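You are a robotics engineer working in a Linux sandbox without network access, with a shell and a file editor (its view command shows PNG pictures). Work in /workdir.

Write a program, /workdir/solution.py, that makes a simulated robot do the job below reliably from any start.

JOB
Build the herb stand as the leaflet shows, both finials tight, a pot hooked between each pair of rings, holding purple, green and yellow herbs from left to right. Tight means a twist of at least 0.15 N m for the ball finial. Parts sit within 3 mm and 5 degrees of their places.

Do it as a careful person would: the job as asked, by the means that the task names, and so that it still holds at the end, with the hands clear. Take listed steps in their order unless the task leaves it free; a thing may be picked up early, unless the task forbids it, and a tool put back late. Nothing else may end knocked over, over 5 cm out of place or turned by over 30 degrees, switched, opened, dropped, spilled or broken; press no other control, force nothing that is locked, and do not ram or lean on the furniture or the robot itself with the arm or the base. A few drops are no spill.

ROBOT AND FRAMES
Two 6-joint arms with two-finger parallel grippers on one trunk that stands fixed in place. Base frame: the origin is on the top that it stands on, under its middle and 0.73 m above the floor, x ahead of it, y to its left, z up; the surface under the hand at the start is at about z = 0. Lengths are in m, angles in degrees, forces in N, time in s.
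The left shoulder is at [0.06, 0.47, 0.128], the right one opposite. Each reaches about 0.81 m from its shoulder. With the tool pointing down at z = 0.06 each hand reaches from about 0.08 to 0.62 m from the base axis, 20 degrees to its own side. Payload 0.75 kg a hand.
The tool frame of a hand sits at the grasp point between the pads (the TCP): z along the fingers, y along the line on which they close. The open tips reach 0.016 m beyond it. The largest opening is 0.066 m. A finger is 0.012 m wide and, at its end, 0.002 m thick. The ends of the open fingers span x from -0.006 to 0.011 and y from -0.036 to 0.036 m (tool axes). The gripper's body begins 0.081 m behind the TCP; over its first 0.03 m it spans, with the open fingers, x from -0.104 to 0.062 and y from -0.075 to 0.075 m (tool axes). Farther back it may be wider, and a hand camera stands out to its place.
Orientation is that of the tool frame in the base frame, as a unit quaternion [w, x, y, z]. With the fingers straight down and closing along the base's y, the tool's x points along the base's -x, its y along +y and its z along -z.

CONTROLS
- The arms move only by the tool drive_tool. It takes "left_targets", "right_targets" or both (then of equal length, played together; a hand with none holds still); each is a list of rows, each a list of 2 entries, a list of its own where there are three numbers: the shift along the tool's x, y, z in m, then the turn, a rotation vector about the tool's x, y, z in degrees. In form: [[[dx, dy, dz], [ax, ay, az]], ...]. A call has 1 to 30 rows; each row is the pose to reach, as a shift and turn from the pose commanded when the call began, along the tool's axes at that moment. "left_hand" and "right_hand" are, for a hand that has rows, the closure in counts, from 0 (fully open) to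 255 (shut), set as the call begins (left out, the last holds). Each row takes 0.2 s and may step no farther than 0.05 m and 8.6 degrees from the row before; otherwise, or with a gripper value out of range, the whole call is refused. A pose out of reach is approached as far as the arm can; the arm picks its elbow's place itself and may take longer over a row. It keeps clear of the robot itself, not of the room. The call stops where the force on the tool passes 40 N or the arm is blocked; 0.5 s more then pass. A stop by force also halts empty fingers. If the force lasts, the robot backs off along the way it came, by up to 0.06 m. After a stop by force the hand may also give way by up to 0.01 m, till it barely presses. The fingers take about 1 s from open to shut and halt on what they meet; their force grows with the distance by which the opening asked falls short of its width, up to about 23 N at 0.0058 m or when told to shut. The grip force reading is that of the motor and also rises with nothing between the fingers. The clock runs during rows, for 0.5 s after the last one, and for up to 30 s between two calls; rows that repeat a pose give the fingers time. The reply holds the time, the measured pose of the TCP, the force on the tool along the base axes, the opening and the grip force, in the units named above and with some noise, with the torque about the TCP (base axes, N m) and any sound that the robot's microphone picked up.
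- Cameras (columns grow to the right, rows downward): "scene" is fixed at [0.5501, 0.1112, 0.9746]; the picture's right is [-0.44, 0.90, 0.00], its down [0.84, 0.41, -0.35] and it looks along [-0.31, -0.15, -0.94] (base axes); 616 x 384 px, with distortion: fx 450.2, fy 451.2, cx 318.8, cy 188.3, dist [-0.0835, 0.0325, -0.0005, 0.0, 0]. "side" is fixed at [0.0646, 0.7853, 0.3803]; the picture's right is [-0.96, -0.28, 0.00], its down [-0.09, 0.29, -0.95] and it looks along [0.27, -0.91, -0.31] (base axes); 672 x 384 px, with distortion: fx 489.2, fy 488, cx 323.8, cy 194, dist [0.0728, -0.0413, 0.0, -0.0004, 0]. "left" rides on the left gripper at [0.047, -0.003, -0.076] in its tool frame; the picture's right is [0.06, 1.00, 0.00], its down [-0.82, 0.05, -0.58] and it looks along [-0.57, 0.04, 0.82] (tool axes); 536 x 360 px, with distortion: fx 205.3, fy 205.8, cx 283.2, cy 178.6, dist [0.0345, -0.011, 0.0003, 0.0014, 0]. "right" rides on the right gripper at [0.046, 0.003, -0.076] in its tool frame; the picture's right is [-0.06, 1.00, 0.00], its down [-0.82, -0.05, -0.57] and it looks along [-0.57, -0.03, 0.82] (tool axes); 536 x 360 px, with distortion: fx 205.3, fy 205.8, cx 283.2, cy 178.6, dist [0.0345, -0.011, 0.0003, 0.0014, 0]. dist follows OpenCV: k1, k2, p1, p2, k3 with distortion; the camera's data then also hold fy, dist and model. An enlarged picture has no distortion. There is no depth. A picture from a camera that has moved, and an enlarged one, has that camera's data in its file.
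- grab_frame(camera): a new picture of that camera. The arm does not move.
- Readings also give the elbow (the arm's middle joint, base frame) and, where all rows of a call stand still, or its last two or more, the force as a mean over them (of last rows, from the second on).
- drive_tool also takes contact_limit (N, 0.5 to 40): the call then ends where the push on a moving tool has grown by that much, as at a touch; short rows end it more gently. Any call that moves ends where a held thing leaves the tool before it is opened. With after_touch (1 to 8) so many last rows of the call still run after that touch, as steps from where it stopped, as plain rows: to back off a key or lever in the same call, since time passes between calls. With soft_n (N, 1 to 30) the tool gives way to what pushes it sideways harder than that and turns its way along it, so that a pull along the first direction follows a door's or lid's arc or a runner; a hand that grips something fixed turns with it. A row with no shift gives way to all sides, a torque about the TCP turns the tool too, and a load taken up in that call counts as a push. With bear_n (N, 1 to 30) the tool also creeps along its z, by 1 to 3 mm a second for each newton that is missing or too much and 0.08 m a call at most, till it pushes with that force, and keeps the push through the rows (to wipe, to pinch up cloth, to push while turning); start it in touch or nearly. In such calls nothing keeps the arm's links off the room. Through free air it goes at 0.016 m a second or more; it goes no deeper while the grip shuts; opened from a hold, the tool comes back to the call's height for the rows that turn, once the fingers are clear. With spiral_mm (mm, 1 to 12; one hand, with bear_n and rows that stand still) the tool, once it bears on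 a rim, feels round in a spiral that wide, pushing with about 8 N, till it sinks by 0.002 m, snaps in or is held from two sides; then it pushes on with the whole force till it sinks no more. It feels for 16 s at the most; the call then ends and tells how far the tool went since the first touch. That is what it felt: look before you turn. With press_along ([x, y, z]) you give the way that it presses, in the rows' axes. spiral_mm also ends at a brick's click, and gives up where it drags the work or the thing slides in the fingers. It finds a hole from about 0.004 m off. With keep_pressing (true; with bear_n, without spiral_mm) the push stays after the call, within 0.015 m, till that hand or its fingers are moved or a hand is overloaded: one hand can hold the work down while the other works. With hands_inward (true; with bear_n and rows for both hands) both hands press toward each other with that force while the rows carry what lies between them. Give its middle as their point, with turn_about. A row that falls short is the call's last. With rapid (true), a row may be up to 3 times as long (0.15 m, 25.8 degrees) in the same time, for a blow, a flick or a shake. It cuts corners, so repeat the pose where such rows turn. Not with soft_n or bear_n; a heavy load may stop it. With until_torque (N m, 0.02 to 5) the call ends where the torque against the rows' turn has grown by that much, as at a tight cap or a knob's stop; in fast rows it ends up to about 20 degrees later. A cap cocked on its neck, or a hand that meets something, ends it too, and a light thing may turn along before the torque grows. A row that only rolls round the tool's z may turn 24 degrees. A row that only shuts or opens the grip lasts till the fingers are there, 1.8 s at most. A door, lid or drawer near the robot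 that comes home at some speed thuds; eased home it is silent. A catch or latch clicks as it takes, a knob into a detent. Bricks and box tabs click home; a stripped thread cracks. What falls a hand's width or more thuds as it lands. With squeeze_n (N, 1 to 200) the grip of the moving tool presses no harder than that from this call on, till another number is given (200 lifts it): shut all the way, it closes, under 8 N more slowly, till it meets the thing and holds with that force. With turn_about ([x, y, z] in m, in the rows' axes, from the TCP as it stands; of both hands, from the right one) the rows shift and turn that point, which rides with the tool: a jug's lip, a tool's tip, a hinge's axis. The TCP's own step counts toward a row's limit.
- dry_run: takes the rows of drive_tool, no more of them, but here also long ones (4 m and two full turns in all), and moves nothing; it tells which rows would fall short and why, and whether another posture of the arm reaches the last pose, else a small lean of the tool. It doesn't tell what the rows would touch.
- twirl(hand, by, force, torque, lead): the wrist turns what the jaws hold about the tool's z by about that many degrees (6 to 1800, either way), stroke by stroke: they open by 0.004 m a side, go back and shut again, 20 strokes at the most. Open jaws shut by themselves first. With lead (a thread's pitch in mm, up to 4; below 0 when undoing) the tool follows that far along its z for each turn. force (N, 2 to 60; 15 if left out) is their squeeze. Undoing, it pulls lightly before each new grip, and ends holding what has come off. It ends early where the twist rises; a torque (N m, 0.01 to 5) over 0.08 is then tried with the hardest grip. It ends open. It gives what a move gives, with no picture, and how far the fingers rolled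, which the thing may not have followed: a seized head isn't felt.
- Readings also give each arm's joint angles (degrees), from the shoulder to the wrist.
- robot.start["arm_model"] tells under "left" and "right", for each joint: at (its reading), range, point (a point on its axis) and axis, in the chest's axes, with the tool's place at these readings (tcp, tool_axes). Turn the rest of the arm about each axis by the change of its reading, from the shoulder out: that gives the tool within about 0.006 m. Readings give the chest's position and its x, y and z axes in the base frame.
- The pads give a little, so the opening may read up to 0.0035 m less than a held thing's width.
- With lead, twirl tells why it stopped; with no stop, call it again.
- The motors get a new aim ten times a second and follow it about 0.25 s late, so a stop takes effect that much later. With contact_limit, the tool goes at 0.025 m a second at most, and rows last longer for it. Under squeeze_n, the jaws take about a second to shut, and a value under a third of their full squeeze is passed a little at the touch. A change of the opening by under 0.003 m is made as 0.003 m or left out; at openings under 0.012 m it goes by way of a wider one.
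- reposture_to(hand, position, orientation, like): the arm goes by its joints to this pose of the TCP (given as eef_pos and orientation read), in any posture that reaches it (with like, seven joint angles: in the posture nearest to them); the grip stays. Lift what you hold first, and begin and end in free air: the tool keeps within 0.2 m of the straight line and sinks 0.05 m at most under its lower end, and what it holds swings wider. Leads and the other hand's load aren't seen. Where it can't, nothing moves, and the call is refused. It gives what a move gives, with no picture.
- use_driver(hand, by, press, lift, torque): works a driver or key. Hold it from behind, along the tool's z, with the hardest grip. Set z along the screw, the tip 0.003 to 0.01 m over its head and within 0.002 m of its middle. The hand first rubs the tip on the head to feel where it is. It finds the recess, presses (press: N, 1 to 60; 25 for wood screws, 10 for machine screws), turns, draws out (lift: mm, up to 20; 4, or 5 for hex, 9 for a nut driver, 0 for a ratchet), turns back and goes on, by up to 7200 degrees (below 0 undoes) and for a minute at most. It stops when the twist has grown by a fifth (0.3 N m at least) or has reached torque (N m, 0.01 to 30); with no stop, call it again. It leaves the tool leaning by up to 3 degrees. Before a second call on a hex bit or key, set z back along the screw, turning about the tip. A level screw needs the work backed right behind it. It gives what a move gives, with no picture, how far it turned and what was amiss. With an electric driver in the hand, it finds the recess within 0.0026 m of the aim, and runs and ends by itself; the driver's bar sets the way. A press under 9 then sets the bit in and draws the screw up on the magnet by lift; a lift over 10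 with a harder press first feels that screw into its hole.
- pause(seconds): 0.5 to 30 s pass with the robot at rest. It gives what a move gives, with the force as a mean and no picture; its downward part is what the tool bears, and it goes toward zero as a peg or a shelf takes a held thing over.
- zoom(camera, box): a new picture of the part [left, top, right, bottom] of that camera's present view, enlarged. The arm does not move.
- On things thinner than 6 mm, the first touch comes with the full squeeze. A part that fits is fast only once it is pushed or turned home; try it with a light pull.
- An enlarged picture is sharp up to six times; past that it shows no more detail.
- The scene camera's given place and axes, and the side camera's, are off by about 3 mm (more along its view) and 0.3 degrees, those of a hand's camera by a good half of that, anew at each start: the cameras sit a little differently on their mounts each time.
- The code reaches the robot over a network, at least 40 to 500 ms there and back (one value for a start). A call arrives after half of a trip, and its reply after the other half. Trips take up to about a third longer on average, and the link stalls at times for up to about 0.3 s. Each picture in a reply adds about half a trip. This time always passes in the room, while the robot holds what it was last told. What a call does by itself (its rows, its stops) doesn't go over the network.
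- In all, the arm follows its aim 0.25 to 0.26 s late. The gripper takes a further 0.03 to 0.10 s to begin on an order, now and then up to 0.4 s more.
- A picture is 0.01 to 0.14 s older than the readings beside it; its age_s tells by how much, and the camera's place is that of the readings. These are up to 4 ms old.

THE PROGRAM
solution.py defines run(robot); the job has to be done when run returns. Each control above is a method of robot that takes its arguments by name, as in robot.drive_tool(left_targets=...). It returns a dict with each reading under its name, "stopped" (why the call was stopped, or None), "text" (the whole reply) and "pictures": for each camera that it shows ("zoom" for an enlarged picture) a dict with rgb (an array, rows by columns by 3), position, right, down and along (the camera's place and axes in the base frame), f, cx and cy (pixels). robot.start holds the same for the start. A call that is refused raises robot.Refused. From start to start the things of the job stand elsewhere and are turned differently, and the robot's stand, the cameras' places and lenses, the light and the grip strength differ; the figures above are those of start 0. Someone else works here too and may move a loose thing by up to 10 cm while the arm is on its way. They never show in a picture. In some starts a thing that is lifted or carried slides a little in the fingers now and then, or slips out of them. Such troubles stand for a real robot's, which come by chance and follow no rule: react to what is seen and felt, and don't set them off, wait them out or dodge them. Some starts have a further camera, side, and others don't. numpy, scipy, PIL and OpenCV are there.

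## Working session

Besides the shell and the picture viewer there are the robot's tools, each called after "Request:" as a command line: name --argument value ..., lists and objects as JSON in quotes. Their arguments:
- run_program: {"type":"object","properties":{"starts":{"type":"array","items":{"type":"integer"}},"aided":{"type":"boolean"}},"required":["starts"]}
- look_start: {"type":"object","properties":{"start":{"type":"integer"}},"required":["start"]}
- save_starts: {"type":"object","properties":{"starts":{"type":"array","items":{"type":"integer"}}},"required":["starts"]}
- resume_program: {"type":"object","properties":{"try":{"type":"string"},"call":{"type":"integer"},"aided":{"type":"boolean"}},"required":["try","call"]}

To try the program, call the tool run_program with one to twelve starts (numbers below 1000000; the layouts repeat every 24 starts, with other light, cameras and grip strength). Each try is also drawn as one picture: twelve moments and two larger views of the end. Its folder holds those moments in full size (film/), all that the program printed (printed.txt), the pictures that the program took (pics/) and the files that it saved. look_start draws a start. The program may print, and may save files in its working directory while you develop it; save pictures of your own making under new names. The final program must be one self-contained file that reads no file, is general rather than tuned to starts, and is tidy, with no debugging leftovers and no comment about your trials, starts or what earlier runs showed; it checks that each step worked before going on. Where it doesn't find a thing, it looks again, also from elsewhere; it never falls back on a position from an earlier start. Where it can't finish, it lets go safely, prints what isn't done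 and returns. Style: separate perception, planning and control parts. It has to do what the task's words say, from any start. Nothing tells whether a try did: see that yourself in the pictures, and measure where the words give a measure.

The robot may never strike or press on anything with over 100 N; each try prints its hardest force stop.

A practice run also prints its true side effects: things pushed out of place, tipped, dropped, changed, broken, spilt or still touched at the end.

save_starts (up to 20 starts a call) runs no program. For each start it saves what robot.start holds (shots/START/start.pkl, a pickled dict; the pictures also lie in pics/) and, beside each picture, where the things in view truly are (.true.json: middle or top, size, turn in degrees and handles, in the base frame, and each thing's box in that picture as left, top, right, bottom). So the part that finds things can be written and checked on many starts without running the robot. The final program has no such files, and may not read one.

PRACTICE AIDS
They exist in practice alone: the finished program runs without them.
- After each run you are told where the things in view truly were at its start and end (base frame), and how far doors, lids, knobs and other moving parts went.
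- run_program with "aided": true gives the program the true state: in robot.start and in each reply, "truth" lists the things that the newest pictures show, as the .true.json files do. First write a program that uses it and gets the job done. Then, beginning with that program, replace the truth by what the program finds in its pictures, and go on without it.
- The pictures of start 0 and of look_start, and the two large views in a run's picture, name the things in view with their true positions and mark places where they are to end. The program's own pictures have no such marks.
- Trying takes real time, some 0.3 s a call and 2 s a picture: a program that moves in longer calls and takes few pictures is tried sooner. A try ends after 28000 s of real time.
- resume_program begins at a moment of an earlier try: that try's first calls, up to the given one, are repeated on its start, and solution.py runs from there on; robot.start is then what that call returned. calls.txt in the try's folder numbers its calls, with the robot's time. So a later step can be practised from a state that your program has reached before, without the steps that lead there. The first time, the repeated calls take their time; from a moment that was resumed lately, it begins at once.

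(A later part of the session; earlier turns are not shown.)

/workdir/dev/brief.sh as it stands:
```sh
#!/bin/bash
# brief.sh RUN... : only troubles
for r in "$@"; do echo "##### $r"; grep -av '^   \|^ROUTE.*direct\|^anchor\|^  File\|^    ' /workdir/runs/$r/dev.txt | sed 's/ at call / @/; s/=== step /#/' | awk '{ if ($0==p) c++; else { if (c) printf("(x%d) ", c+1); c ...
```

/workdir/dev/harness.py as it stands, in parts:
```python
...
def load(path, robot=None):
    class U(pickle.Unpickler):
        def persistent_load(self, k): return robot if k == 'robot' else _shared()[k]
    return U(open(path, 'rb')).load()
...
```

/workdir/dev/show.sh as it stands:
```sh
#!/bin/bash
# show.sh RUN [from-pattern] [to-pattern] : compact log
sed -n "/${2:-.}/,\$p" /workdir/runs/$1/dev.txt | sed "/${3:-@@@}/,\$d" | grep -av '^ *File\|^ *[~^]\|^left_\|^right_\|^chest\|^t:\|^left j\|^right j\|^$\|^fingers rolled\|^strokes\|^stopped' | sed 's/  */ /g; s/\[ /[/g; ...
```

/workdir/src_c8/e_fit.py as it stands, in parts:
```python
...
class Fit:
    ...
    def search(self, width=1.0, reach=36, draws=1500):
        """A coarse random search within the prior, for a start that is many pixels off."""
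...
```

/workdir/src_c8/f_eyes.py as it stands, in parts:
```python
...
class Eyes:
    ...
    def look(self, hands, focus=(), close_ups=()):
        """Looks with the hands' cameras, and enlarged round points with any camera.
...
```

```bash
cd /workdir; dev/brief.sh 029_start50 | cut -c1-170 | head -40; echo; dev/brief.sh 029_start53 | cut -c1-170 | head -30
```

```text
##### 029_start50
#1 @33 | #2 @88 | #3 @156 | 
INJECT DROP [184] name plate at [399. -32.  88.]
name plate: the name plate has left the right hand
SEARCH [199] {'name plate': 1}
name plate: no name plate is to be found
SEARCH [306] {'name plate': 1}
name plate: no name plate is to be found
SEARCH [413] {'name plate': 1}
name plate: no name plate is to be found
SEARCH [520] {'name plate': 1}
name plate: no name plate is to be found
SEARCH [626] {'name plate': 1}
name plate: no name plate is to be found
SEARCH [732] {'name plate': 1}
name plate: no name plate is to be found
SEARCH [839] {'name plate': 1}
name plate: no name plate is to be found
SEARCH [944] {'name plate': 1}
name plate: no name plate is to be found
SEARCH [1050] {'name plate': 1}
name plate: no name plate is to be found
SEARCH [1157] {'name plate': 1}
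name plate: no name plate is to be found
SEARCH [1263] {'name plate': 1}
name plate: no name plate is to be found
SEARCH [1371] {'name plate': 1}
name plate: no name plate is to be found
SEARCH [1479] {'name plate': 1}
name plate: no name plate is to be found
SEARCH [1586] {'name plate': 1}
name plate: no name plate is to be found
SEARCH [1693] {'name plate': 1}
name plate: no name plate is to be found
STOPPED the name plate could not be fitted
UNDONE ('name plate', 'square rail', 'round rail', 'left finial', 'right finial', 'left pot', 'middle pot', 'right pot', 'purple herb', 'green herb', 
calls 1788 t 2475.4 real 5832 {'drive_tool': 739, 'grab_frame': 499, 'zoom': 2328}

##### 029_start53
#1 @34 | #2 @102 | 
INJECT DROP [125] post at [ 368. -154.  164.]
post: the post has left the right hand
SEARCH [140] {'post': 1}
ROUTE post at [ 346. -245.   18.] tilt 94 spare 1.0: None
ROUTE post at [ 346. -245.   18.] tilt 94 spare 0.5: None
CONFIRM post
ROUTE post at [ 348. -245.   19.] tilt 94 spare 0.5: None
MAKE ROOM for post
ROUTE post at [ 348. -245.   19.] tilt 94 spare 1.0: ('right', 17, 12.1, 'via [117. -73.   7.] tilt 86')
#3 @274 | #4 @360 | #5 @478 | 
INJECT DROP [500] round rail at [244.   8. 240.]
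round rail: the round rail has left the left hand
SEARCH [513] {'round rail': 1}
ROUTE round rail at [249.   8.  19.] tilt 2 spare 1.0: None
ROUTE round rail at [249.   8.  19.] tilt 2 spare 0.5: None
CONFIRM round rail
ROUTE round rail at [249.   6.  18.] tilt 1 spare 1.0: None
ROUTE round rail at [249.   6.  18.] tilt 1 spare 0.5: None
CONFIRM round rail
ROUTE round rail at [249.   5.  17.] tilt 4 spare 1.0: None
ROUTE round rail at [249.   5.  17.] tilt 4 spare 0.5: None
CONFIRM round rail
ROUTE round rail at [244.   8.  16.] tilt 3 spare 0.5: None
MAKE ROOM for round rail
ROUTE round rail at [250.   7.  16.] tilt 2 spare 1.0: None
ROUTE round rail at [250.   7.  16.] tilt 2 spare 0.5: None
CONFIRM round rail
ROUTE round rail at [245.   7.  15.] tilt 2 spare 0.5: None
```

```bash
cd /workdir; for r in 55 58 59; do N=8 dev/brief.sh 029_start$r | sed 's/\[[0-9]*\] {/{/' | awk '!s[$0]++' | cut -c1-150 | head -24; done; ls runs/029_start48 runs/029_start52
```

```text
##### 029_start55
#1 @29 | #2 @79 | #3 @168 | #4 @255 | #5 @368 | #6 @429 | 
INJECT DROP [448] finial at [310. 244.  56.]
finial: the finial has left the left hand
SEARCH {'finial': 1}
#7 @552 | #8 @658 | #9 @719 | 
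INJECT DROP [739] pot at [313.  32. 271.]
pot: the pot has left the left hand
SEARCH {'pot': 1}
ROUTE pot at [  79. -144.   17.] tilt 83 spare 1.0: None
#10 @895 | 
ROUTE pot at [  85. -142.   25.] tilt 82 spare 1.0: None
ROUTE pot at [  85. -142.   25.] tilt 82 spare 0.5: None
CONFIRM pot
pot: the pot is not where it seemed to be
pot: no pot is to be found
ROUTE pot at [  84. -143.   26.] tilt 84 spare 1.0: None
ROUTE pot at [  84. -143.   26.] tilt 84 spare 0.5: None
ROUTE pot at [  63. -144.   30.] tilt 80 spare 1.0: None
ROUTE pot at [  63. -144.   30.] tilt 80 spare 0.5: ('right', 51, 8.0, 'via [185. -91.   8.] tilt 0')
pot: the pot is not where it was
ROUTE pot at [  80. -145.   19.] tilt 82 spare 1.0: None
ROUTE pot at [  80. -145.   19.] tilt 82 spare 0.5: None
ROUTE pot at [  79. -145.   17.] tilt 83 spare 1.0: None
##### 029_start58
#1 @38 | 
INJECT DROP [60] post at [376. 229. 160.]
post: the post is not to be seen in the left hand
post: the left arm was stopped: stopped in row 15 (left hand): the force on the tool passed its limit at 41 N (the readings are from after the stop); 
post: the left arm was stopped: stopped in row 3 (left hand): the force on the tool passed its limit at 40 N (the readings are from after the stop); t
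SEARCH {'pot': 1}
post: the left arm was stopped: stopped in row 19 (left hand): the force on the tool passed its limit at 45 N (the readings are from after the stop); 
ROUTE post held [332. 447. 288.] tilt 8 spare 1.0: ('left', 4, 8.2, 'via [356. 469.   0.] tilt 0')
post: the left arm was stopped: stopped in row 10 (left hand): the force on the tool passed its limit at 52 N (the readings are from after the stop); 
ROUTE post held [326. 447. 290.] tilt 8 spare 1.0: ('left', 4, 9.0, 'via [416. 469.   0.] tilt 0')
post: the left arm was stopped: stopped in row 11 (left hand): the force on the tool passed its limit at 46 N (the readings are from after the stop); 
ROUTE post held [330. 449. 291.] tilt 8 spare 1.0: ('left', 4, 10.8, 'via [356. 469.   0.] tilt 0')
post: the left arm was stopped: stopped in row 13 (left hand): the force on the tool passed its limit at 48 N (the readings are from after the stop); 
STOPPED the post could not be fitted
UNDONE ('left post', 'right post', 'name plate', 'square rail', 'round rail', 'left finial', 'right finial', 'left pot', 'middle pot', 'right pot', 'p
calls 1800 t 5897.1 real 11987 {'drive_tool': 1434, 'grab_frame': 615, 'zoom': 5000}
   [87] drive_tool: stops so far: 1, the hardest at 41 N | stopped in row 15 (left hand): the force on the tool passed its limit a
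   [112] drive_tool: stops so far: 2, the hardest at 41 N | stopped in row 5 (left hand): the force on the tool passed its limit a
   [113] drive_tool: stops so far: 3, the hardest at 41 N | stopped in row 3 (left hand): the force on the tool passed its limit a
   [236] drive_tool: stops so far: 4, the hardest at 45 N | stopped in row 19 (left hand): the force on the tool passed its limit 
   [752] drive_tool: stops so far: 5, the hardest at 52 N | stopped in row 10 (left hand): the force on the tool passed its limit 
   [1005] drive_tool: stops so far: 6, the hardest at 52 N | stopped in row 11 (left hand): the force on the tool passed its limit
   [1393] drive_tool: stops so far: 7, the hardest at 52 N | stopped in row 13 (left hand): the force on the tool passed its limit
##### 029_start59
#1 @34 | 
post: the post is not to be seen in the left hand
(x6) 
post: the post has left the left hand
SEARCH {'post': 1}
post: the post is not where it was
#2 @337 | 
post: the post is not to be seen in the right hand
(x2) #3 @458 | #4 @512 | 
INJECT DROP [535] square rail at [282.  17. 221.]
square rail: the square rail has left the left hand
SEARCH {'square rail': 1}
square rail: the square rail is not where it was
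ROUTE square rail at [309.  49.  40.] tilt 92 spare 1.0: ('left', 65, 7.4, 'OVER [198.  20. 160.] tilt 45')
ROUTE square rail at [255.  14.  36.] tilt 1 spare 1.0: None
ROUTE square rail at [299.  21.  39.] tilt 88 spare 1.0: ('left', 33, 8.3, 'OVER [198.  20. 220.] tilt 45')
ROUTE square rail at [299.  34.  39.] tilt 88 spare 1.0: ('left', 19, 8.6, 'OVER [198.  20. 220.] tilt 45')
ROUTE square rail at [289.  80.  36.] tilt 88 spare 1.0: ('left', 33, 8.9, 'OVER [198.  20. 220.] tilt 45')
ROUTE square rail at [292. -22.  36.] tilt 88 spare 1.0: ('left', 65, 11.6, 'OVER [198.  20. 160.] tilt 45')
ROUTE square rail at [290.  -1.  39.] tilt 92 spare 1.0: ('left', 31, 11.2, 'OVER [198.  20. 220.] tilt 45')
ROUTE square rail at [252. -34.  37.] tilt 4 spare 1.0: None
square rail: the right arm was stopped: stopped in row 24 (right hand): the force on the tool passed its limit at 40 N (the readings are from after th
square rail: no square rail is to be found
runs/029_start48:
ck00_0.pkl
ck01_32.pkl
ck02_449.pkl
ck03_530.pkl
ck04_684.pkl
dev.txt
ov
pics
printed.txt
solution.py

runs/029_start52:
ck00_0.pkl
ck01_34.pkl
ck02_86.pkl
ck03_141.pkl
ck04_227.pkl
ck05_371.pkl
ck06_431.pkl
ck07_536.pkl
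ck08_734.pkl
ck09_808.pkl
ck10_878.pkl
ck11_930.pkl
ck12_970.pkl
ck13_1007.pkl
ck14_1047.pkl
dev.txt
log.pkl
ov
pics
printed.txt
solution.py
```

```bash
cd /workdir; for r in 48 52; do N=8 dev/brief.sh 029_start$r | sed 's/\[[0-9]*\] {/{/' | awk '!s[$0]++' | cut -c1-150 | head -24; tail -c 600 runs/029_start$r/printed.txt; done; W=190 dev/show.sh 029_start59 "step 1 " "step 2 " | head -50
```

```text
##### 029_start48
#1 @32 | 
INJECT DROP [52] post at [386. 249. 128.]
post: the post is not to be seen in the left hand
(x11) 
post: the left arm can't reach that far
#2 @449 | #3 @530 | 
name plate: something holds the right hand back
#4 @684 | 
ROUTE square rail at [210.  20.  24.] tilt 93 spare 1.0: ('right', 16, 6.6, 'OVER [247.  22. 220.] tilt 45')
square rail: the square rail is not to be seen in the right hand
ROUTE square rail held [ 361. -450.  287.] tilt 92 spare 1.0: ('right', 16, 5.6, 'OVER [247.  22. 220.] tilt 45')
ROUTE square rail held [ 363. -451.  287.] tilt 91 spare 1.0: ('right', 16, 5.6, 'OVER [197.  22. 160.] tilt 45')
ROUTE square rail held [ 361. -452.  285.] tilt 91 spare 1.0: ('right', 16, 7.6, 'OVER [247.  22. 220.] tilt 45')
ROUTE square rail held [ 364. -451.  287.] tilt 91 spare 1.0: ('right', 16, 7.6, 'OVER [197.  22. 160.] tilt 45')
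ROUTE square rail held [ 363. -451.  285.] tilt 91 spare 1.0: ('right', 16, 9.6, 'OVER [247.  22. 220.] tilt 45')
ROUTE square rail held [ 363. -451.  286.] tilt 91 spare 1.0: ('right', 16, 9.6, 'OVER [197.  22. 160.] tilt 45')
ROUTE square rail held [ 363. -449.  286.] tilt 91 spare 1.0: ('right', 16, 11.6, 'OVER [247.  22. 220.] tilt 45')
ROUTE square rail held [ 363. -451.  285.] tilt 91 spare 1.0: ('right', 16, 11.6, 'OVER [197.  22. 160.] tilt 45')
ROUTE square rail held [ 362. -451.  285.] tilt 91 spare 1.0: ('right', 16, 13.6, 'OVER [247.  22. 220.] tilt 45')
ROUTE square rail held [ 363. -450.  285.] tilt 91 spare 1.0: ('right', 16, 13.6, 'OVER [197.  22. 160.] tilt 45')
ROUTE square rail held [ 363. -451.  284.] tilt 91 spare 1.0: ('right', 16, 15.6, 'OVER [247.  22. 220.] tilt 45')
ROUTE square rail held [ 364. -451.  287.] tilt 91 spare 1.0: ('right', 16, 15.6, 'OVER [197.  22. 160.] tilt 45')
ROUTE square rail held [ 362. -451.  285.] tilt 91 spare 1.0: ('right', 16, 17.6, 'OVER [247.  22. 220.] tilt 45')
##### 029_start52
#1 @34 | #2 @86 | #3 @141 | #4 @227 | 
INJECT DROP [250] square rail at [215.  10. 231.]
square rail: the square rail has left the left hand
SEARCH {'square rail': 1}
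#5 @371 | #6 @431 | #7 @536 | 
ROUTE finial at [ 305. -215.   21.] tilt 87 spare 1.0: None
ROUTE finial at [ 305. -215.   21.] tilt 87 spare 0.5: ('right', 13, 11.9, 'via [207.  22.  21.] tilt 87')
ROUTE finial at [196.  11.  21.] tilt 87 spare 1.0: ('left', 3, 4.5, 'via [194.   8.   8.] tilt 0')
finial: the left arm was stopped: out of reach
ROUTE finial at [196.  11.  21.] tilt 87 spare 1.0: ('right', 9, 4.8, 'via [194. -92.   8.] tilt 0')
finial: the finial is not where it was
SEARCH {'finial': 1}
ROUTE finial at [197.   9.  21.] tilt 87 spare 1.0: ('right', 3, 5.4, 'via [194. -92.   8.] tilt 0')
#8 @734 | #9 @808 | 
INJECT DROP [824] pot at [378. 331.  78.]
pot: the pot has left the left hand
SEARCH {'pot': 1}
#10 @878 | #11 @930 | #12 @970 | #13 @1007 | 
UNDONE ()
=== step 1 post at call 34 t 32.9
 [35] foot [-0.5 0.1 -0. ] r[-0. 0. 0.] scene says [0.2 0. -0. ] r[-0. 0. -0.] 0.91
 [37] presence sqrail 0.7457627118644068
 [43] presence purple herb 0.7181208053691275
ROUTE post at [339. 245. 86.] tilt 0 spare 1.0: ('left', 4, 0.0, 'direct')
 [48] l d1.1/0.20 m 0.92 | post 0.89/129 d0.5/0.6 E(-0.3 0.3 0.2 t0/0)
 [51] l d0.8/0.10 m 0.89 | post 0.92/101 d0.4/0.6 E(-0.4 0.2 0.6 t1/0)
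 settle 2.5/3.6 -> 0.64/1.5 in 1
 gripped 13.3 19.8
 [55] missed post: 0.39/98
 [55] l d0.4/0.08 m 0.86 | post UNSEEN E(0.2 0.3 45.5 t1/0)
 [56] l d0.2/0.03 m 0.87 | post 0.51/75 d8.1/7.7 E(-3.1 1.7 52.9 t8/0)
 watcher True [-221. -122. 131.]
 [63] missed post: 0.36/264
 [63] l d0.7/0.09 r d3.6/0.30 m 0.86 | post UNSEEN E(0.7 -11.8 49.2 t1/16)
 [67] missed post: 0.60/209
 [67] l d0.1/0.03 r d0.4/0.08 m 0.87 | post UNSEEN E(0.7 -11.7 49.1 t1/16)
post: the post is not to be seen in the left hand
 [71] foot [-0. 0.4 0. ] r[0. -0. -0.1] scene says [0.1 0.3 0. ] r[0. -0. 0.] 0.91
 [73] presence sqrail 0.7393767705382436
 [79] presence purple herb 0.7315436241610739
ROUTE post held [329. 452. 279.] tilt 5 spare 1.0: ('left', 4, 0.6, 'direct')
 watcher True [-3. -244. 129.]
 [87] missed post: 0.24/231
 [87] l d0.1/0.15 r d0.9/0.28 m 0.89 | post UNSEEN E(13.0 1.9 46.2 t1/19)
 [91] missed post: 0.25/249
 [91] l d0.0/0.03 r d0.2/0.04 m 0.89 | post UNSEEN E(13.0 1.9 46.2 t1/19)
post: the post is not to be seen in the left hand
 [95] foot [-0.6 0.6 0. ] r[0. -0. -0.] scene says [0. 0.3 0. ] r[0. -0. 0.] 0.90
 [97] presence sqrail 0.7231638418079096
 [103] presence purple herb 0.7248322147651006
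ROUTE post held [332. 450. 281.] tilt 7 spare 1.0: ('left', 4, 1.3, 'direct')
 watcher True [-4. -243. 132.]
 [112] missed post: 0.32/208
 [112] l d1.2/0.11 r d1.0/0.38 m 0.85 | post UNSEEN E(-15.2 -1.3 45.6 t1/22)
 [116] missed post: 0.28/345
 [116] l d0.2/0.06 r d0.2/0.03 m 0.85 | post UNSEEN E(-15.1 -1.1 45.5 t1/22)
post: the post is not to be seen in the left hand
 [121] foot [-0.7 0.6 0. ] r[0. 0. -0.] scene says [0.1 0.3 0. ] r[0. 0. 0.] 0.91
 [123] presence sqrail 0.7280453257790368
 [129] presence purple herb 0.7315436241610739
ROUTE post held [333. 453. 286.] tilt 7 spare 1.0: ('left', 4, 1.9, 'direct')
 watcher True [-246. -61. 124.]
 [137] missed post: 0.29/245
 [137] l d1.1/0.18 r d0.6/0.24 m 0.84 | post UNSEEN E(-1.4 15.2 45.3 t1/21)
 [141] missed post: 0.30/374
 [141] l d0.1/0.04 r d0.2/0.01 m 0.83 | post UNSEEN E(-1.3 15.2 45.2 t1/21)
post: the post is not to be seen in the left hand
 [145] foot [-0. 0.4 0. ] r[0. -0. 0.] scene says [0. 0.1 0. ] r[0. -0. 0.] 0.90
 [147] presence sqrail 0.7259887005649718
```

```bash
cd /workdir; cat dev/t25.py | head -20; python3 dev/t25.py 029_start59 51 62 left "square post" | cut -c1-220; W=170 dev/show.sh 029_start59 "step 2 " "step 3 " | grep -v "presence\|foot" | head -24
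```

```text
"""t25.py RUN a b hand key: compact readings"""
import pickle,sys,numpy as np
log=pickle.load(open(f'/workdir/runs/{sys.argv[1]}/log.pkl','rb'))
a,b=int(sys.argv[2]),int(sys.argv[3]); h=sys.argv[4]; key=sys.argv[5] if len(sys.argv)>5 else '@'
for n,name,kw,r in log:
    if a<=n<=b:
        T=[(np.round(np.array(t['centre'])*1000).astype(int).tolist(),t.get('tilt'),t.get('yaw')) for t in (r.get('truth') or []) if key in t['name']]
        if name=='drive_tool':
            k=[k for k in kw if 'targets' in k][0]; last=kw[k][-1]
            print(n,k[0],len(kw[k]),np.round(np.array(last[0])*1000,1).tolist(),np.round(last[1],1).tolist(),{a:b for a,b in kw.items() if a!=k} or '','->',np.round(np.array(r[h+'_eef_pos'])*1000,1).tolist(),'F',r[h+'_ft_force'],'T',r[h+'_torque'],'gap',r[h+'_finger_gap'],'q6',r[h+'_joint angles'][6],(r['stopped'] or '')[:60])
        elif T and name=='grab_frame' or (T and os.environ.get('Z') if (os:=__import__('os')) else 0): print(n,name,kw.get('camera'),T)
51 grab_frame left [([340, -208, 86], 0, -90.0), ([340, 242, 86], 0, -90.0)]
52 l 5 [2.0, 1.7, 3.5] [0.0, 0.0, 0.3]  -> [341.3, 237.3, 106.8] F [1.4, -1.8, 2.1] T [0.11, 0.13, 0.01] gap 0.036 q6 39.5 
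53 l 5 [0.0, 0.0, 0.0] [-0.0, 0.0, -0.0] {'left_hand': 255, 'squeeze_n': 200} -> [341.3, 237.3, 106.6] F [1.0, -1.0, 4.4] T [0.14, 0.11, -0.03] gap 0.0133 q6 39.2 
54 l 6 [-3.7, -0.7, -54.8] [0.7, -1.0, -0.2]  -> [341.3, 238.2, 151.3] F [-0.1, -0.4, -3.9] T [-0.04, -0.16, -0.02] gap 0.0146 q6 38.8 
55 grab_frame left [([340, -208, 86], 0, -90.0), ([339, 243, 86], 0, -91.0)]
56 grab_frame left [([340, -208, 86], 0, -90.0), ([339, 243, 86], 0, -91.0)]
57 l 20 [57.6, -91.7, 2.0] [-3.7, 8.5, 88.0]  -> [284.7, 142.8, 164.7] F [2.9, -6.8, 13.8] T [0.15, 0.11, 0.0] gap 0.0137 q6 -31.3 
58 r 30 [196.4, 507.9, 156.9] [-5.7, -30.8, -28.7] {'right_hand': 0} -> [283.2, 142.6, 163.8] F [1.3, -3.5, 11.8] T [0.07, -0.05, -0.03] gap 0.0133 q6 -31.4 
59 r 1 [0.4, 4.2, 11.2] [0.2, -1.0, -1.0] {'right_hand': 0} -> [283.2, 142.7, 163.8] F [1.6, -3.3, 10.6] T [0.09, -0.05, -0.04] gap 0.0133 q6 -31.4 
60 grab_frame left [([340, -208, 86], 0, -90.0), ([286, 169, 104], 16, -179.0)]
61 grab_frame right [([340, -208, 86], 0, -90.0), ([286, 169, 104], 16, -179.0)]
=== step 2 post at call 337 t 455.4
ROUTE post at [338. -205. 86.] tilt 0 spare 1.0: ('right', 4, 0.1, 'direct')
 [353] r d1.4/0.13 m 0.88 | post 0.86/124 d0.4/0.4 E(-0.1 -0.2 -0.2 t0/0)
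 [356] r d1.1/0.16 m 0.82 | post 0.92/98 d0.2/0.4 E(0.1 -0.1 -0.1 t0/0)
 settle 3.4/5.2 -> 1.11/0.5 in 5
 gripped 13.3 20.5
 [364] missed post: 0.15/82
 [364] r d0.8/0.14 m 0.80 | post UNSEEN E(0.3 -1.0 34.3 t1/0)
 [365] missed post: 0.42/65
 [365] r d0.2/0.01 m 0.80 | post UNSEEN E(0.3 -1.0 34.5 t1/0)
post: the post is not to be seen in the right hand
ROUTE post held [337. -450. 277.] tilt 1 spare 1.0: ('right', 4, 0.0, 'direct')
 watcher True [-214. 120. 124.]
 [383] missed post: 0.52/305
 [383] r d1.7/0.31 l d1.0/0.24 m 0.90 | post UNSEEN E(0.2 1.1 31.2 t3/2)
 [387] missed post: 0.54/330
 [387] r d0.3/0.05 l d0.1/0.04 m 0.90 | post UNSEEN E(0.5 1.0 31.2 t3/2)
post: the post is not to be seen in the right hand
ROUTE post held [337. -448. 265.] tilt 2 spare 1.0: ('right', 4, 0.6, 'direct')
 watcher True [1. 246. 128.]
 [408] missed post: 0.48/166
 [408] r d1.0/0.26 l d0.5/0.18 m 0.96 | post UNSEEN E(0.5 -0.4 15.1 t1/0)
 [412] r d0.2/0.04 l d0.3/0.04 m 0.98 | post 0.85/147 d14.4/2.3 E(-0.3 -0.7 0.6 t2/0)
 settle 3.2/3.7 -> 0.38/0.7 in 4
```

```bash
cd /workdir; cat > dev/t41.py <<'EOF'
"""list of all gap changes while holding"""
import pickle,sys,glob,numpy as np
for run in sys.argv[1:]:
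    try: log=pickle.load(open(f'{run}/log.pkl','rb'))
    except Exception: continue
    shut={'left':None,'right':None}; out=[]; picks=0
    for n,name,kw,r in log:
        if name!='drive_tool': continue
        for h in shut:
            g,f=r[h+'_finger_gap']*1000,r[h+'_finger_force']
            if h+'_hand' in kw:
                shut[h]=(g,f,n) if kw[h+'_hand']==255 and kw.get('squeeze_n')==200 else None; picks+=shut[h] is not None
            elif shut[h] and (abs(g-shut[h][0])>0.9 or abs(f-shut[h][1])>6):
                out.append(f'[{n}+{n-shut[h][2]}]{h[0]} {shut[h][0]:.1f}/{shut[h][1]:.0f}>{g:.1f}/{f:.0f}' + ('!' if r['stopped'] else '')); shut[h]=(g,f,shut[h][2])
    print(run[5:],picks,*out[:12])
EOF
python3 dev/t41.py runs/029_* runs/027_* 2>&1 | cut -c1-420
```

```text
029_start25 15
029_start27 17 [364+3]r 10.3/28>9.0/29
029_start30 18
029_start32 17
029_start33 17
029_start50 3
029_start53 8
029_start55 13
029_start58 1
029_start59 5 [54+1]l 13.3/20>14.6/0 [57+4]l 14.6/0>13.7/20 [205+152]l 13.7/20>0.0/16!
027_start24 17 [399+30]l 10.1/33>9.2/33
027_start25 14 [973+45]r 43.4/32>39.4/31! [975+47]r 39.4/31>38.4/28!
027_start27 15 [789+4]l 4.1/27>3.2/28
027_start28 17
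027_start29 15
027_start30 16 [891+3]l 4.0/27>3.0/27
027_start31 15
027_start32 8
027_start33 15 [927+1]l 3.9/33>2.7/33
027_start34 15 [781+3]l 4.1/33>3.0/33
027_start35 19 [885+1]l 3.9/33>2.8/33
```

```bash
cd /workdir; cat > dev/t42.py <<'EOF'
"""big in-hand changes"""
import sys,re
for run in sys.argv[1:]:
    held=False; out=[]; k=0
    for l in open(run+'/dev.txt',errors='ignore'):
        if 'gripped' in l: held=True; k=0
        if 'SEATED' in l or l.startswith(('===','SEARCH','ROUTE')) and 'held' not in l: held=False
        if 'INJECT' in l: out.append('INJ')
        m=re.search(r'\[(\d+)\] look.*?\| ([a-z ]+) (UNSEEN|[\d.]+/\d+ d([\d.]+)/([\d.]+))( E\(.*?\))?',l)
        if m and held:
            k+=1
            if k<=3 and (m[3]=='UNSEEN' or float(m[4])>3.5 or float(m[5])>7): out.append(f'[{m[1]}#{k}]{m[2]} '+('UNS'+(m[6] or '') if m[3]=='UNSEEN' else f'{m[4]}/{m[5]}'))
    print(run[5:],*out[:9])
EOF
python3 dev/t42.py runs/029_start{25,27,30,32,33,48,52,53,55} runs/027_* runs/025_* 2>&1 | cut -c1-330
```

```text
029_start25 [284#2]square rail 6.1/1.3 [875#2]green herb 3.8/0.1
029_start27 [371#2]round rail 2.8/8.3 [545#3]finial 3.8/1.2 [932#2]green herb 5.6/1.0
029_start30 [1025#3]purple herb 10.7/0.1 [1090#2]green herb 4.4/0.6 [1130#3]yellow herb 3.9/0.5
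029_start32 [317#2]square rail 5.4/0.6 [767#2]pot UNS E(1.9 -4.9 -0.1 t1/1) [771#3]pot UNS E(2.0 -4.6 -0.8 t1/1) [1098#1]yellow herb 5.0/1.7
029_start33 [1093#2]green herb 5.2/1.1
029_start48 INJ [56#1]post UNS E(-1.2 -0.0 45.0 t1/0) [57#2]post UNS E(-1.3 -0.0 45.1 t1/0) [75#3]post UNS E(-3.1 -9.8 34.0 t3/13) [714#1]square rail UNS E(-0.4 -3.0 -2.5 t94/3) [715#2]square rail UNS E(-0.4 -2.9 -2.3 t94/3) [728#3]square rail UNS E(1.1 -4.2 -1.5 t44/47)
029_start52 INJ INJ [1026#2]yellow herb UNS E(0.7 -0.7 -0.2 t3/3)
029_start53 INJ INJ
029_start55 INJ INJ
027_start24 [264#2]square rail 3.9/0.5 [379#2]round rail 1.5/8.3 [802#2]pot UNS E(-0.7 0.9 -0.3 t1/1) [849#1]pot 3.6/5.6
027_start25 [286#2]square rail 5.2/0.8 [413#2]round rail UNS E(-0.9 -0.0 -0.2 t1/0) [946#3]purple herb UNS E(6.2 2.6 1.4 t1/19)
027_start27 [793#2]pot 2.2/7.6
027_start28 [424#2]square rail 4.2/0.4
027_start29 [276#2]square rail 4.3/0.4
027_start30 [846#1]pot 3.8/2.5 [1012#1]purple herb 4.4/1.5
027_start31 [325#2]square rail 5.9/0.6
027_start32 [360#2]square rail 6.0/0.7
027_start33 [935#2]pot 2.5/9.2 [1042#2]purple herb 7.3/21.1 [1052#3]purple herb UNS E(6.4 7.0 -3.5 t1/21)
027_start34 [787#2]pot UNS E(1.3 5.1 2.1 t1/10) [791#3]pot 4.4/11.9
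027_start35 [353#2]square rail UNS E(-0.2 -6.3 -1.1 t1/1) [359#3]square rail 5.8/0.8 [892#2]pot 2.3/8.4 [1056#2]green herb 5.1/0.6
025_start0 [108#1]post UNS E(-2.1 -0.3 22.1 t0/0) [109#2]post 7.0/3.3 [619#2]finial 5.5/0.6
025_start10 [325#2]square rail 4.6/0.4 [440#2]round rail UNS E(0.2 1.4 -0.1 t1/2) [643#3]finial UNS E(4.1 4.1 -15.0 t2/4) [695#3]finial UNS E(-12.0 9.1 6.7 t0/3)
025_start11
025_start2 [850#1]pot 4.9/7.3 [857#3]pot UNS E(-1.0 -1.0 0.0 t0/0) [920#2]pot 2.9/8.7
025_start3
025_start4
025_start6
025_start8
025_start9 [895#3]finial 1.6/7.6 [1157#2]finial UNS E(0.3 2.4 8.8 t3/9) [1161#3]finial 9.2/6.4 [1207#1]finial UNS E(-7.5 4.7 -3.6 t0/0)
```

```bash
cd /workdir; W=175 dev/show.sh 029_start59 "step 4 " "zzz" | grep -v "presence\|\] foot\|recognise" | sed -n 6,75p
```

```text
 gripped 11.5 19.8
 [534] l d0.2/0.17 m 0.86 | sqrail 0.99/172 d1.1/0.2 E(-0.1 -4.6 -0.8 t1/1)
INJECT DROP [535] sqrail at [282. 17. 221.]
sqrail: the sqrail has left the left hand
SEARCH [549] {'sqrail': 1}
ROUTE sqrail at [310. 28. 36.] tilt 8 spare 1.0: ('right', 5, 1.6, 'direct')
 [564] missed sqrail: 0.44/270
 [564] r d0.7/0.24 m 0.73 | sqrail UNSEEN E(29.3 7.5 -68.8 t8/1)
sqrail: the sqrail is not where it was
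SEARCH [575] {'sqrail': 1}
ROUTE sqrail at [309. 49. 40.] tilt 92 spare 1.0: ('left', 65, 7.4, 'OVER [198. 20. 160.] tilt 45')
 [591] missed sqrail: 0.28/163
 [591] l d1.4/0.53 m 0.85 | sqrail UNSEEN E(28.5 29.8 -65.5 t92/2)
sqrail: the sqrail is not where it was
SEARCH [602] {'sqrail': 1}
 [625] l d1.2/0.27 m 0.67
 [634] l d0.5/0.24 m 0.67
ROUTE sqrail at [255. 14. 36.] tilt 1 spare 1.0: None
ROUTE sqrail at [255. 14. 36.] tilt 1 spare 0.5: ('right', 9, 3.5, 'direct')
 [645] missed sqrail: 0.59/179
 [645] r d1.6/0.47 m 0.67 | sqrail UNSEEN E(-25.2 -5.5 -68.8 t1/2)
sqrail: the sqrail is not where it was
SEARCH [656] {'sqrail': 1}
ROUTE sqrail at [299. 21. 39.] tilt 88 spare 1.0: ('left', 33, 8.3, 'OVER [198. 20. 220.] tilt 45')
 [674] missed sqrail: 0.42/267
 [674] l d1.4/0.09 m 0.81 | sqrail UNSEEN E(19.1 1.1 -65.6 t88/2)
sqrail: the sqrail is not where it was
SEARCH [685] {'sqrail': 1}
ROUTE sqrail at [299. 34. 39.] tilt 88 spare 1.0: ('left', 19, 8.6, 'OVER [198. 20. 220.] tilt 45')
 [705] missed sqrail: 0.51/311
 [705] l d1.6/0.17 m 0.71 | sqrail UNSEEN E(18.9 13.9 -65.6 t88/2)
sqrail: the sqrail is not where it was
SEARCH [716] {'sqrail': 1}
ROUTE sqrail at [291. 16. 37.] tilt 8 spare 1.0: ('right', 1, 4.5, 'direct')
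 [735] missed sqrail: 0.47/260
 [735] r d1.3/0.16 m 0.67 | sqrail UNSEEN E(11.1 -5.9 -68.2 t8/2)
sqrail: the sqrail is not where it was
SEARCH [746] {'sqrail': 1}
ROUTE sqrail at [290. 36. 36.] tilt 8 spare 1.0: ('right', 9, 3.8, 'direct')
 [765] missed sqrail: 0.28/186
 [765] r d1.4/0.44 m 0.61 | sqrail UNSEEN E(8.7 15.0 -68.5 t8/2)
sqrail: the sqrail is not where it was
SEARCH [776] {'sqrail': 1}
ROUTE sqrail at [289. 80. 36.] tilt 88 spare 1.0: ('left', 33, 8.9, 'OVER [198. 20. 220.] tilt 45')
 [798] missed sqrail: 0.53/243
 [798] l d0.9/0.23 m 0.80 | sqrail UNSEEN E(8.3 60.4 -69.0 t88/2)
sqrail: the sqrail is not where it was
SEARCH [809] {'sqrail': 1}
ROUTE sqrail at [292. -22. 36.] tilt 88 spare 1.0: ('left', 65, 11.6, 'OVER [198. 20. 160.] tilt 45')
 [830] missed sqrail: 0.13/182
 [830] l d0.7/0.15 m 0.63 | sqrail UNSEEN E(11.7 -42.9 -69.0 t88/2)
sqrail: the sqrail is not where it was
SEARCH [841] {'sqrail': 1}
ROUTE sqrail at [290. -1. 39.] tilt 92 spare 1.0: ('left', 31, 11.2, 'OVER [198. 20. 220.] tilt 45')
 [864] missed sqrail: 0.07/133
 [864] l d0.8/0.23 m 0.71 | sqrail UNSEEN E(9.7 -21.7 -65.5 t92/2)
sqrail: the sqrail is not where it was
SEARCH [875] {'sqrail': 1}
 [898] l d1.4/0.14 m 0.94
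 [907] l d0.5/0.23 m 0.80
 [916] l d0.6/0.15 m 0.86
ROUTE sqrail at [252. -34. 37.] tilt 4 spare 1.0: None
ROUTE sqrail at [252. -34. 37.] tilt 4 spare 0.5: ('right', 9, 4.7, 'direct')
 [923] drive_tool: stops so far: 1, the hardest at 40 N | stopped in row 24 (right hand): the force on the tool passed its limit at 40 N (the readings are from after the stop)
sqrail: the right arm was stopped: stopped in row 24 (right hand): the force on the tool passed its limit at 40 N (the readings are from after the stop); the commanded pose is
SEARCH [935] {'sqrail': 1}
 [958] l d1.1/0.20 m 0.93
 [967] l d0.5/0.13 m 0.81
 [976] l d0.4/0.07 m 0.89
 [985] l d0.8/0.11 m 0.96
```

```bash
cd /workdir; grep -a "recognise square\|square rail ~" runs/029_start48/dev.txt | head; W=175 dev/show.sh 029_start48 "step 3 " "zzz" | grep -v "\] foot" | sed -n 1,52p | grep -v "presence [pgy]"; ls runs/029_start48/ov | head -20
```

```text
   [21] recognise square rail 0.81 [210.  20.  24.] tilt 93 head -176
   square rail ~ square rail [-1.6 -2.2 -1.9] yaw -176 tilt 93 0 
=== step 3 name plate at call 530 t 671.2
ROUTE name plate at [422. 22. 26.] tilt 0 spare 1.0: ('right', 2, 1.1, 'direct')
 [545] r d1.4/0.14 m 0.95 | name plate 0.98/122 d1.3/0.4 E(0.1 2.1 -0.7 t0/0)
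 [548] r d0.6/0.13 m 0.93 | name plate 0.96/50 d0.3/0.1 E(0.1 1.8 -0.6 t0/0)
 settle 2.7/6.4 -> 0.81/0.2 in 2
 gripped 5.0 29.2
 [553] r d1.3/0.16 m 0.83 | name plate 1.00/80 d1.1/1.2 E(0.5 1.2 -1.7 t0/1)
 watcher True [-194. 50. 100.]
 [559] r d1.2/0.22 l d0.7/0.38 m 0.77 | name plate 0.97/347 d1.8/1.2 E(0.7 1.2 0.5 t2/1)
 settle 1.2/0.4 -> 0.38/2.1 in 3
 [567] r d0.5/0.08 l d1.0/0.09 m 0.78 | name plate 0.98/227 d0.4/0.2 E(0.1 1.4 -0.3 t0/1)
 settle 0.8/2.4 -> 0.52/1.1 in 9
 [580] r d0.6/0.08 l d0.7/0.05 m 0.80 | name plate 0.97/200 d0.2/0.2 E(0.0 1.5 -0.4 t0/1)
 settle 0.9/1.6 -> 0.28/1.6 in 3
 [587] r d0.7/0.14 l d0.7/0.04 m 0.80 | name plate 0.96/203 d0.2/0.1 E(0.7 1.2 -0.5 t0/1)
 settle 0.8/1.8 -> 0.48/0.3 in 9
 sink 8.3 went 3.6 F [0.9, 3.8, 1.5]
 sink 3.0 went 0.3 F [0.2, 0.7, 2.1]
 sink 3.0 went 1.0 F [-0.5, 0.9, 5.3]
 [603] r d0.7/0.09 l d0.5/0.06 m 0.79 | name plate 0.95/234 d0.3/0.3 E(0.8 1.1 -0.3 t1/1)
 gate False [-1.1 0.43]
 [608] r d2.2/0.16 l d0.4/0.04 m 0.75 | name plate 0.95/234 d0.3/0.2 E(-0.1 0.8 -0.5 t0/1)
name plate: something holds the right hand back
ROUTE name plate held [333. -451. 286.] tilt 13 spare 1.0: ('right', 2, 7.1, 'direct')
 watcher True [-191. 49. 100.]
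 [633] r d0.3/0.15 l d2.4/0.46 m 0.75 | name plate 0.90/361 d0.7/2.2 E(0.5 0.9 0.5 t3/1)
 settle 0.9/0.2 -> 0.31/0.6 in 1
 [639] r d0.6/0.10 l d1.0/0.20 m 0.74 | name plate 0.91/221 d0.3/0.2 E(0.2 0.9 0.6 t0/3)
 settle 1.0/0.6 -> 0.22/1.8 in 2
 [645] r d1.3/0.11 l d1.3/0.27 m 0.83 | name plate 0.97/225 d0.5/0.1 E(0.9 1.1 -0.3 t0/3)
 settle 0.9/2.4 -> 0.55/1.2 in 7
 [656] r d0.5/0.14 l d0.5/0.04 m 0.85 | name plate 0.92/234 d0.8/1.3 E(0.4 1.3 0.8 t2/3)
 settle 1.0/1.4 -> 0.45/2.2 in 5
 sink 6.4 went 2.9 F [2.3, 4.8, 2.8]
 sink 3.0 went 0.3 F [0.5, 1.6, 6.1]
 sink 3.0 went 1.3 F [0.8, 0.4, 7.2]
 [668] r d1.1/0.14 l d0.9/0.11 m 0.84 | name plate 0.92/196 d0.9/2.0 E(1.0 0.1 -0.6 t2/4)
 sink 2.0 went 2.2 F [-0.5, 2.7, 1.1]
 [674] r d0.7/0.10 l d0.8/0.09 m 0.83 | name plate 0.96/213 d0.5/1.7 E(0.6 0.7 -0.4 t4/5)
 gate True [-9.21 -3.48]
 sink 6.0 went 1.9 F [-0.3, 0.7, 2.3]
 sink 4.7 went 1.6 F [-0.8, -1.9, 8.5]
 sink 3.1 went 0.4 F [-2.5, -3.1, 10.4]
 [683] r d1.0/0.10 l d0.7/0.13 m 0.83 | name plate 1.00/173 d0.4/0.7 E(-0.1 -0.2 -0.4 t0/0)
 SEATED True [-0.11 0.01 -0.44 -0.19 -0.19 0.57]
=== step 4 sqrail at call 684 t 859.7
ROUTE sqrail at [210. 20. 24.] tilt 93 spare 1.0: ('right', 16, 6.6, 'OVER [247. 22. 220.] tilt 45')
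 [699] r d0.9/0.37 m 0.79 | sqrail 0.73/195 d0.6/0.8 E(-1.1 -2.1 -2.1 t93/0)
 [702] missed sqrail: 0.49/176
 [702] r d0.2/0.17 m 0.77 | sqrail UNSEEN E(-1.1 -2.1 -2.1 t93/0)
 settle 2.1/5.1 -> 0.51/0.3 in 9
 gripped 11.5 29.3
006_look0.jpg
010_look0.jpg
014_look0.jpg
017_look0.jpg
020_rec0.jpg
021_rec0.jpg
022_rec0.jpg
023_rec0.jpg
024_rec0.jpg
025_rec0.jpg
026_rec0.jpg
027_rec0.jpg
028_rec0.jpg
029_rec0.jpg
030_rec0.jpg
031_rec0.jpg
032_rec0.jpg
046_look0.jpg
046_look1.jpg
049_look0.jpg
```

```bash
cd /workdir; rm -f v/m.png; ls runs/029_start48/ov | grep "^69\|^70"; python3 mont.py v/m.png 2 1.0 runs/029_start48/ov/021_rec0.jpg runs/029_start48/ov/699_look1.jpg; cat src/e_fit.py | sed -n 150,276p
```

```text
699_look0.jpg
699_look1.jpg
702_look0.jpg
702_miss0.jpg
            jacobian[:, 6 * k:6 * k + 6] = block * moves[self.owner][:, None]
        return pixels, normal * self.slop[:, None], jacobian / self.slop[:, None]

    def profiles(self, pixels, normal, reach):
        """Along each normal, in halves of its length: the slope of the colour, and how like an outline it is."""
        offsets = np.arange(-2 * reach - 2, 2 * reach + 3) * 0.5
        spots = pixels[:, None] + normal[:, None] * offsets[None, :, None]
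        side = np.c_[normal[:, 1], -normal[:, 0]][:, None] * 0.8
        colour = (self.view.sample(spots + side) + self.view.sample(spots - side)) / 2
        way = CONTRAST_WAY[self.tone, self.beyond]
        slope = np.einsum("nkc,nc->nk", colour[:, 3:-1] - colour[:, 1:-3], way)
        logs = np.log(colour + 14)
        jump = np.einsum("nkc,nc->nk", logs[:, 4:] - logs[:, :-4], way)
        either = EITHER_WAY[self.tone, self.beyond]
        slope[either], jump[either] = np.abs(slope[either]), np.abs(jump[either])
        like = np.clip(jump / (0.36 * CONTRAST[self.tone, self.beyond])[:, None], 0, 1.0)
        return slope, like * self.view.inside(spots[:, 2:-2], 1)


class Fit:
    """Adjusts the free nodes until the watched shapes' outlines lie on the edges in the views."""

    def __init__(self, views, bodies, free, watched=None):
        self.views, self.bodies, self.free = views, bodies, free
        self.watched = [b for b in (bodies if watched is None else watched) if b.shape.edge_shown.any()]
        self.start = [n.local.copy() for n in free]
        self.prior = np.zeros((6 * len(free),) * 2)
        for k, node in enumerate(free):
            self.prior[6 * k:6 * k + 6, 6 * k:6 * k + 6] = node.cov + 1e-14 * np.eye(6)
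        self.cov = self.prior
        self.matched, self.expected = {}, {}

    def _offset(self):
        return np.concatenate([twist_to(s, n.local) for s, n in zip(self.start, self.free)])

    def _move(self, step):
        for k, node in enumerate(self.free):
            node.local = nudge(node.local, step[6 * k:6 * k + 6])

    def _outlines(self, spacing):
        outlines = [Outline(v, self.bodies, self.watched, spacing) for v in self.views]
        return [o for o in outlines if len(o.points)]

    def search(self, width=1.0, reach=36, draws=1500):
        """A coarse random search within the prior, for a start that is many pixels off."""
        rng = np.random.default_rng(0)
        jacobians, likes = [], []
        for outline in self._outlines(7.0):
            pixels, normal, jacobian = outline.linearise(self.free)
            jacobians.append(jacobian)
            likes.append(outline.profiles(pixels, normal, reach)[1])
        if not jacobians:
            return self
        jacobian, like = np.concatenate(jacobians).astype(np.float32), np.concatenate(likes).astype(np.float32)
        rows = np.arange(len(like))[None] * like.shape[1]
        offset, precision = self._offset(), np.linalg.inv(self.prior)
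        mean, cov = np.zeros(len(offset)), self.prior * width ** 2
        for _ in range(7):
            blur = np.clip(0.3 * math.sqrt(np.median(np.sum(jacobian @ cov * jacobian, 1))), 0.7, 6)
            wide = cv2.dilate(like, np.ones((1, 2 * int(blur) + 1), np.uint8))
            wide = cv2.GaussianBlur(wide, (int(12 * blur) | 1, 1), 2 * blur)
            steps = mean + rng.standard_normal((draws, len(mean))) @ np.linalg.cholesky(cov + 1e-14 * np.eye(len(mean))).T
            steps[0] = mean
            index = np.clip(2 * (steps.astype(np.float32) @ jacobian.T + reach) + 0.5, 0, like.shape[1] - 1).astype(int)
            total = steps + offset
            score = wide.ravel()[rows + index].sum(1) - 0.7 * np.sum(total @ precision * total, 1)
            elite = steps[np.argsort(-score)[:draws // 30]]
            mean, cov = elite.mean(0), 1.5 * np.cov(elite.T) + 0.02 * cov
        self._move(mean)
        return self

    def refine(self, reaches=(6, 4, 3, 2)):
        precision = np.linalg.inv(self.prior)
        for round_, reach in enumerate(reaches):
            if round_ != len(reaches) - 1 or round_ == 0:
                outlines = self._outlines(4.0)
            if not outlines:
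                return self
            parts = [self._measure(o, reach) for o in outlines]
            jacobian, miss, trust = (np.concatenate(a) for a in zip(*parts))
            offset = self._offset()
            step = np.zeros(len(offset))
            for limit in np.geomspace(reach + 1, max(0.45 * reach, 1.2), 5):
                left = miss - jacobian @ step
                weight = trust * np.clip(1 - (left / limit) ** 2, 0, 1) ** 2 / EDGE_NOISE ** 2
                information = jacobian.T @ (jacobian * weight[:, None]) + precision
                step = np.linalg.solve(information, jacobian.T @ (weight * miss) - precision @ offset)
            self._move(step)
        self.cov = np.linalg.inv(information)
        self.left, self.trust, self.outlines = miss - jacobian @ step, trust, outlines
        good = (trust > 0.25) & (np.abs(self.left) < 1.2)
        owner = np.concatenate([o.owner for o in outlines])
        self.expected = {b: int(np.sum(owner == k)) for k, b in enumerate(self.watched)}
        self.matched = {b: int(np.sum(good[owner == k])) for k, b in enumerate(self.watched)}
        return self

    def _measure(self, outline, reach):
        pixels, normal, jacobian = outline.linearise(self.free)
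        slope, like = outline.profiles(pixels, normal, reach + 1)
        offsets = np.arange(-2 * reach - 2, 2 * reach + 3) * 0.5
        peak = np.zeros(slope.shape, bool)
        peak[:, 1:-1] = (slope[:, 1:-1] >= slope[:, :-2]) & (slope[:, 1:-1] > slope[:, 2:])
        merit = peak * like * np.sqrt(np.maximum(slope, 0)) * np.exp(-0.5 * (offsets / (reach + 1)) ** 2)
        k = np.clip(merit.argmax(1), 1, len(offsets) - 2)
        n = np.arange(len(k))
        before, at, after = slope[n, k - 1], slope[n, k], slope[n, k + 1]
        fine = np.clip(0.5 * (before - after) / np.minimum(before - 2 * at + after, -1e-6), -1, 1)
        return jacobian, offsets[k] + 0.5 * fine, like[n, k] * (merit[n, k] > 0)

    def share(self, bodies=None):
        """The part of the expected outline that was found."""
        bodies = self.watched if bodies is None else bodies
        expected = sum(self.expected.get(b, 0) for b in bodies)
        return sum(self.matched.get(b, 0) for b in bodies) / max(expected, 1)

    def merit(self, body):
        """Outline points found, less a part of those that were missed."""
        return 1.7 * self.matched.get(body, 0) - 0.7 * self.expected.get(body, 0)

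    def cov_of(self, node):
        k = 6 * self.free.index(node)
        return self.cov[k:k + 6, k:k + 6]

    def undo(self):
        for node, start in zip(self.free, self.start):
            node.local = start.copy()
```

View /workdir/v/m.png

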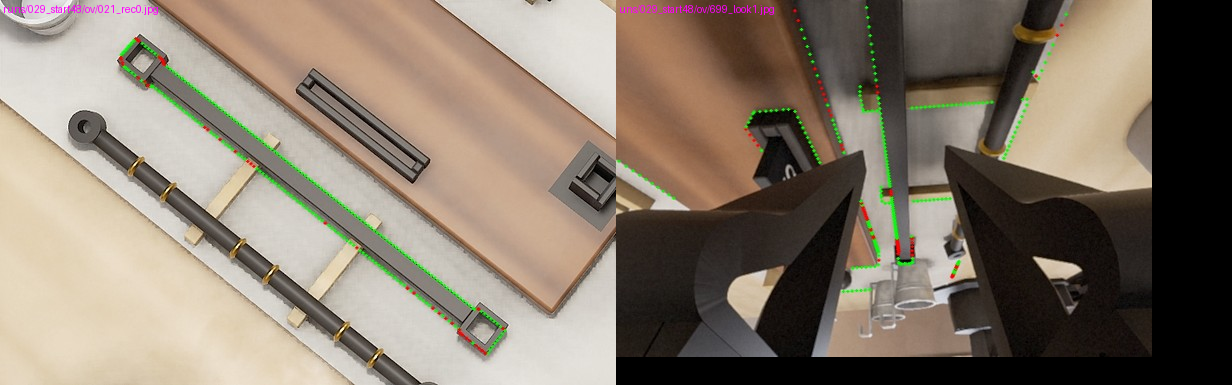

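```bash
cd /workdir; cat dev/replay.py; ls runs/029_start48/pics | sed -n 1,30p | tr '\n' ' '; cat runs/029_start48/pics/021_zoom.json | head -c 600
```

```text
"""replay.py RUN [checkpoint number]: runs the current code on the recorded replies"""
import sys,glob,os,shutil
for f in sorted(glob.glob('/workdir/src/*.py'))+['/workdir/dev/harness.py']: exec(compile(open(f).read(),f,'exec'))
def restore(run_,k):
    rp=Replay(pickle.load(open(f'{run_}/log.pkl','rb')),0); SPY[0]=rp
    job,first,rp.n=load(glob.glob(f'{run_}/ck{k:02d}_*.pkl')[0],rp)
    OUT[0]='/workdir/v/rp'; shutil.rmtree(OUT[0],ignore_errors=True); os.makedirs(OUT[0])
    return job,rp,first
if __name__=='__main__' and len(sys.argv)>1 and 'replay' in sys.argv[0]:
    job,rp,first=restore(sys.argv[1],int(sys.argv[2]))
    if len(sys.argv)>3: CONF['last']=int(sys.argv[3])
    script(job,rp,first)
000_left.json 000_left.png 000_right.json 000_right.png 000_scene.json 000_scene.png 000_side.json 000_side.png 004_scene.json 004_scene.png 005_scene.json 005_scene.png 007_left.json 007_left.png 008_zoom.json 008_zoom.png 009_zoom.json 009_zoom.png 012_left.json 012_left.png 013_zoom.json 013_zoom.png 017_right.json 017_right.png 018_zoom.json 018_zoom.png 020_right.json 020_right.png 023_scene.json 023_scene.png cat: runs/029_start48/pics/021_zoom.json: No such file or directory
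```

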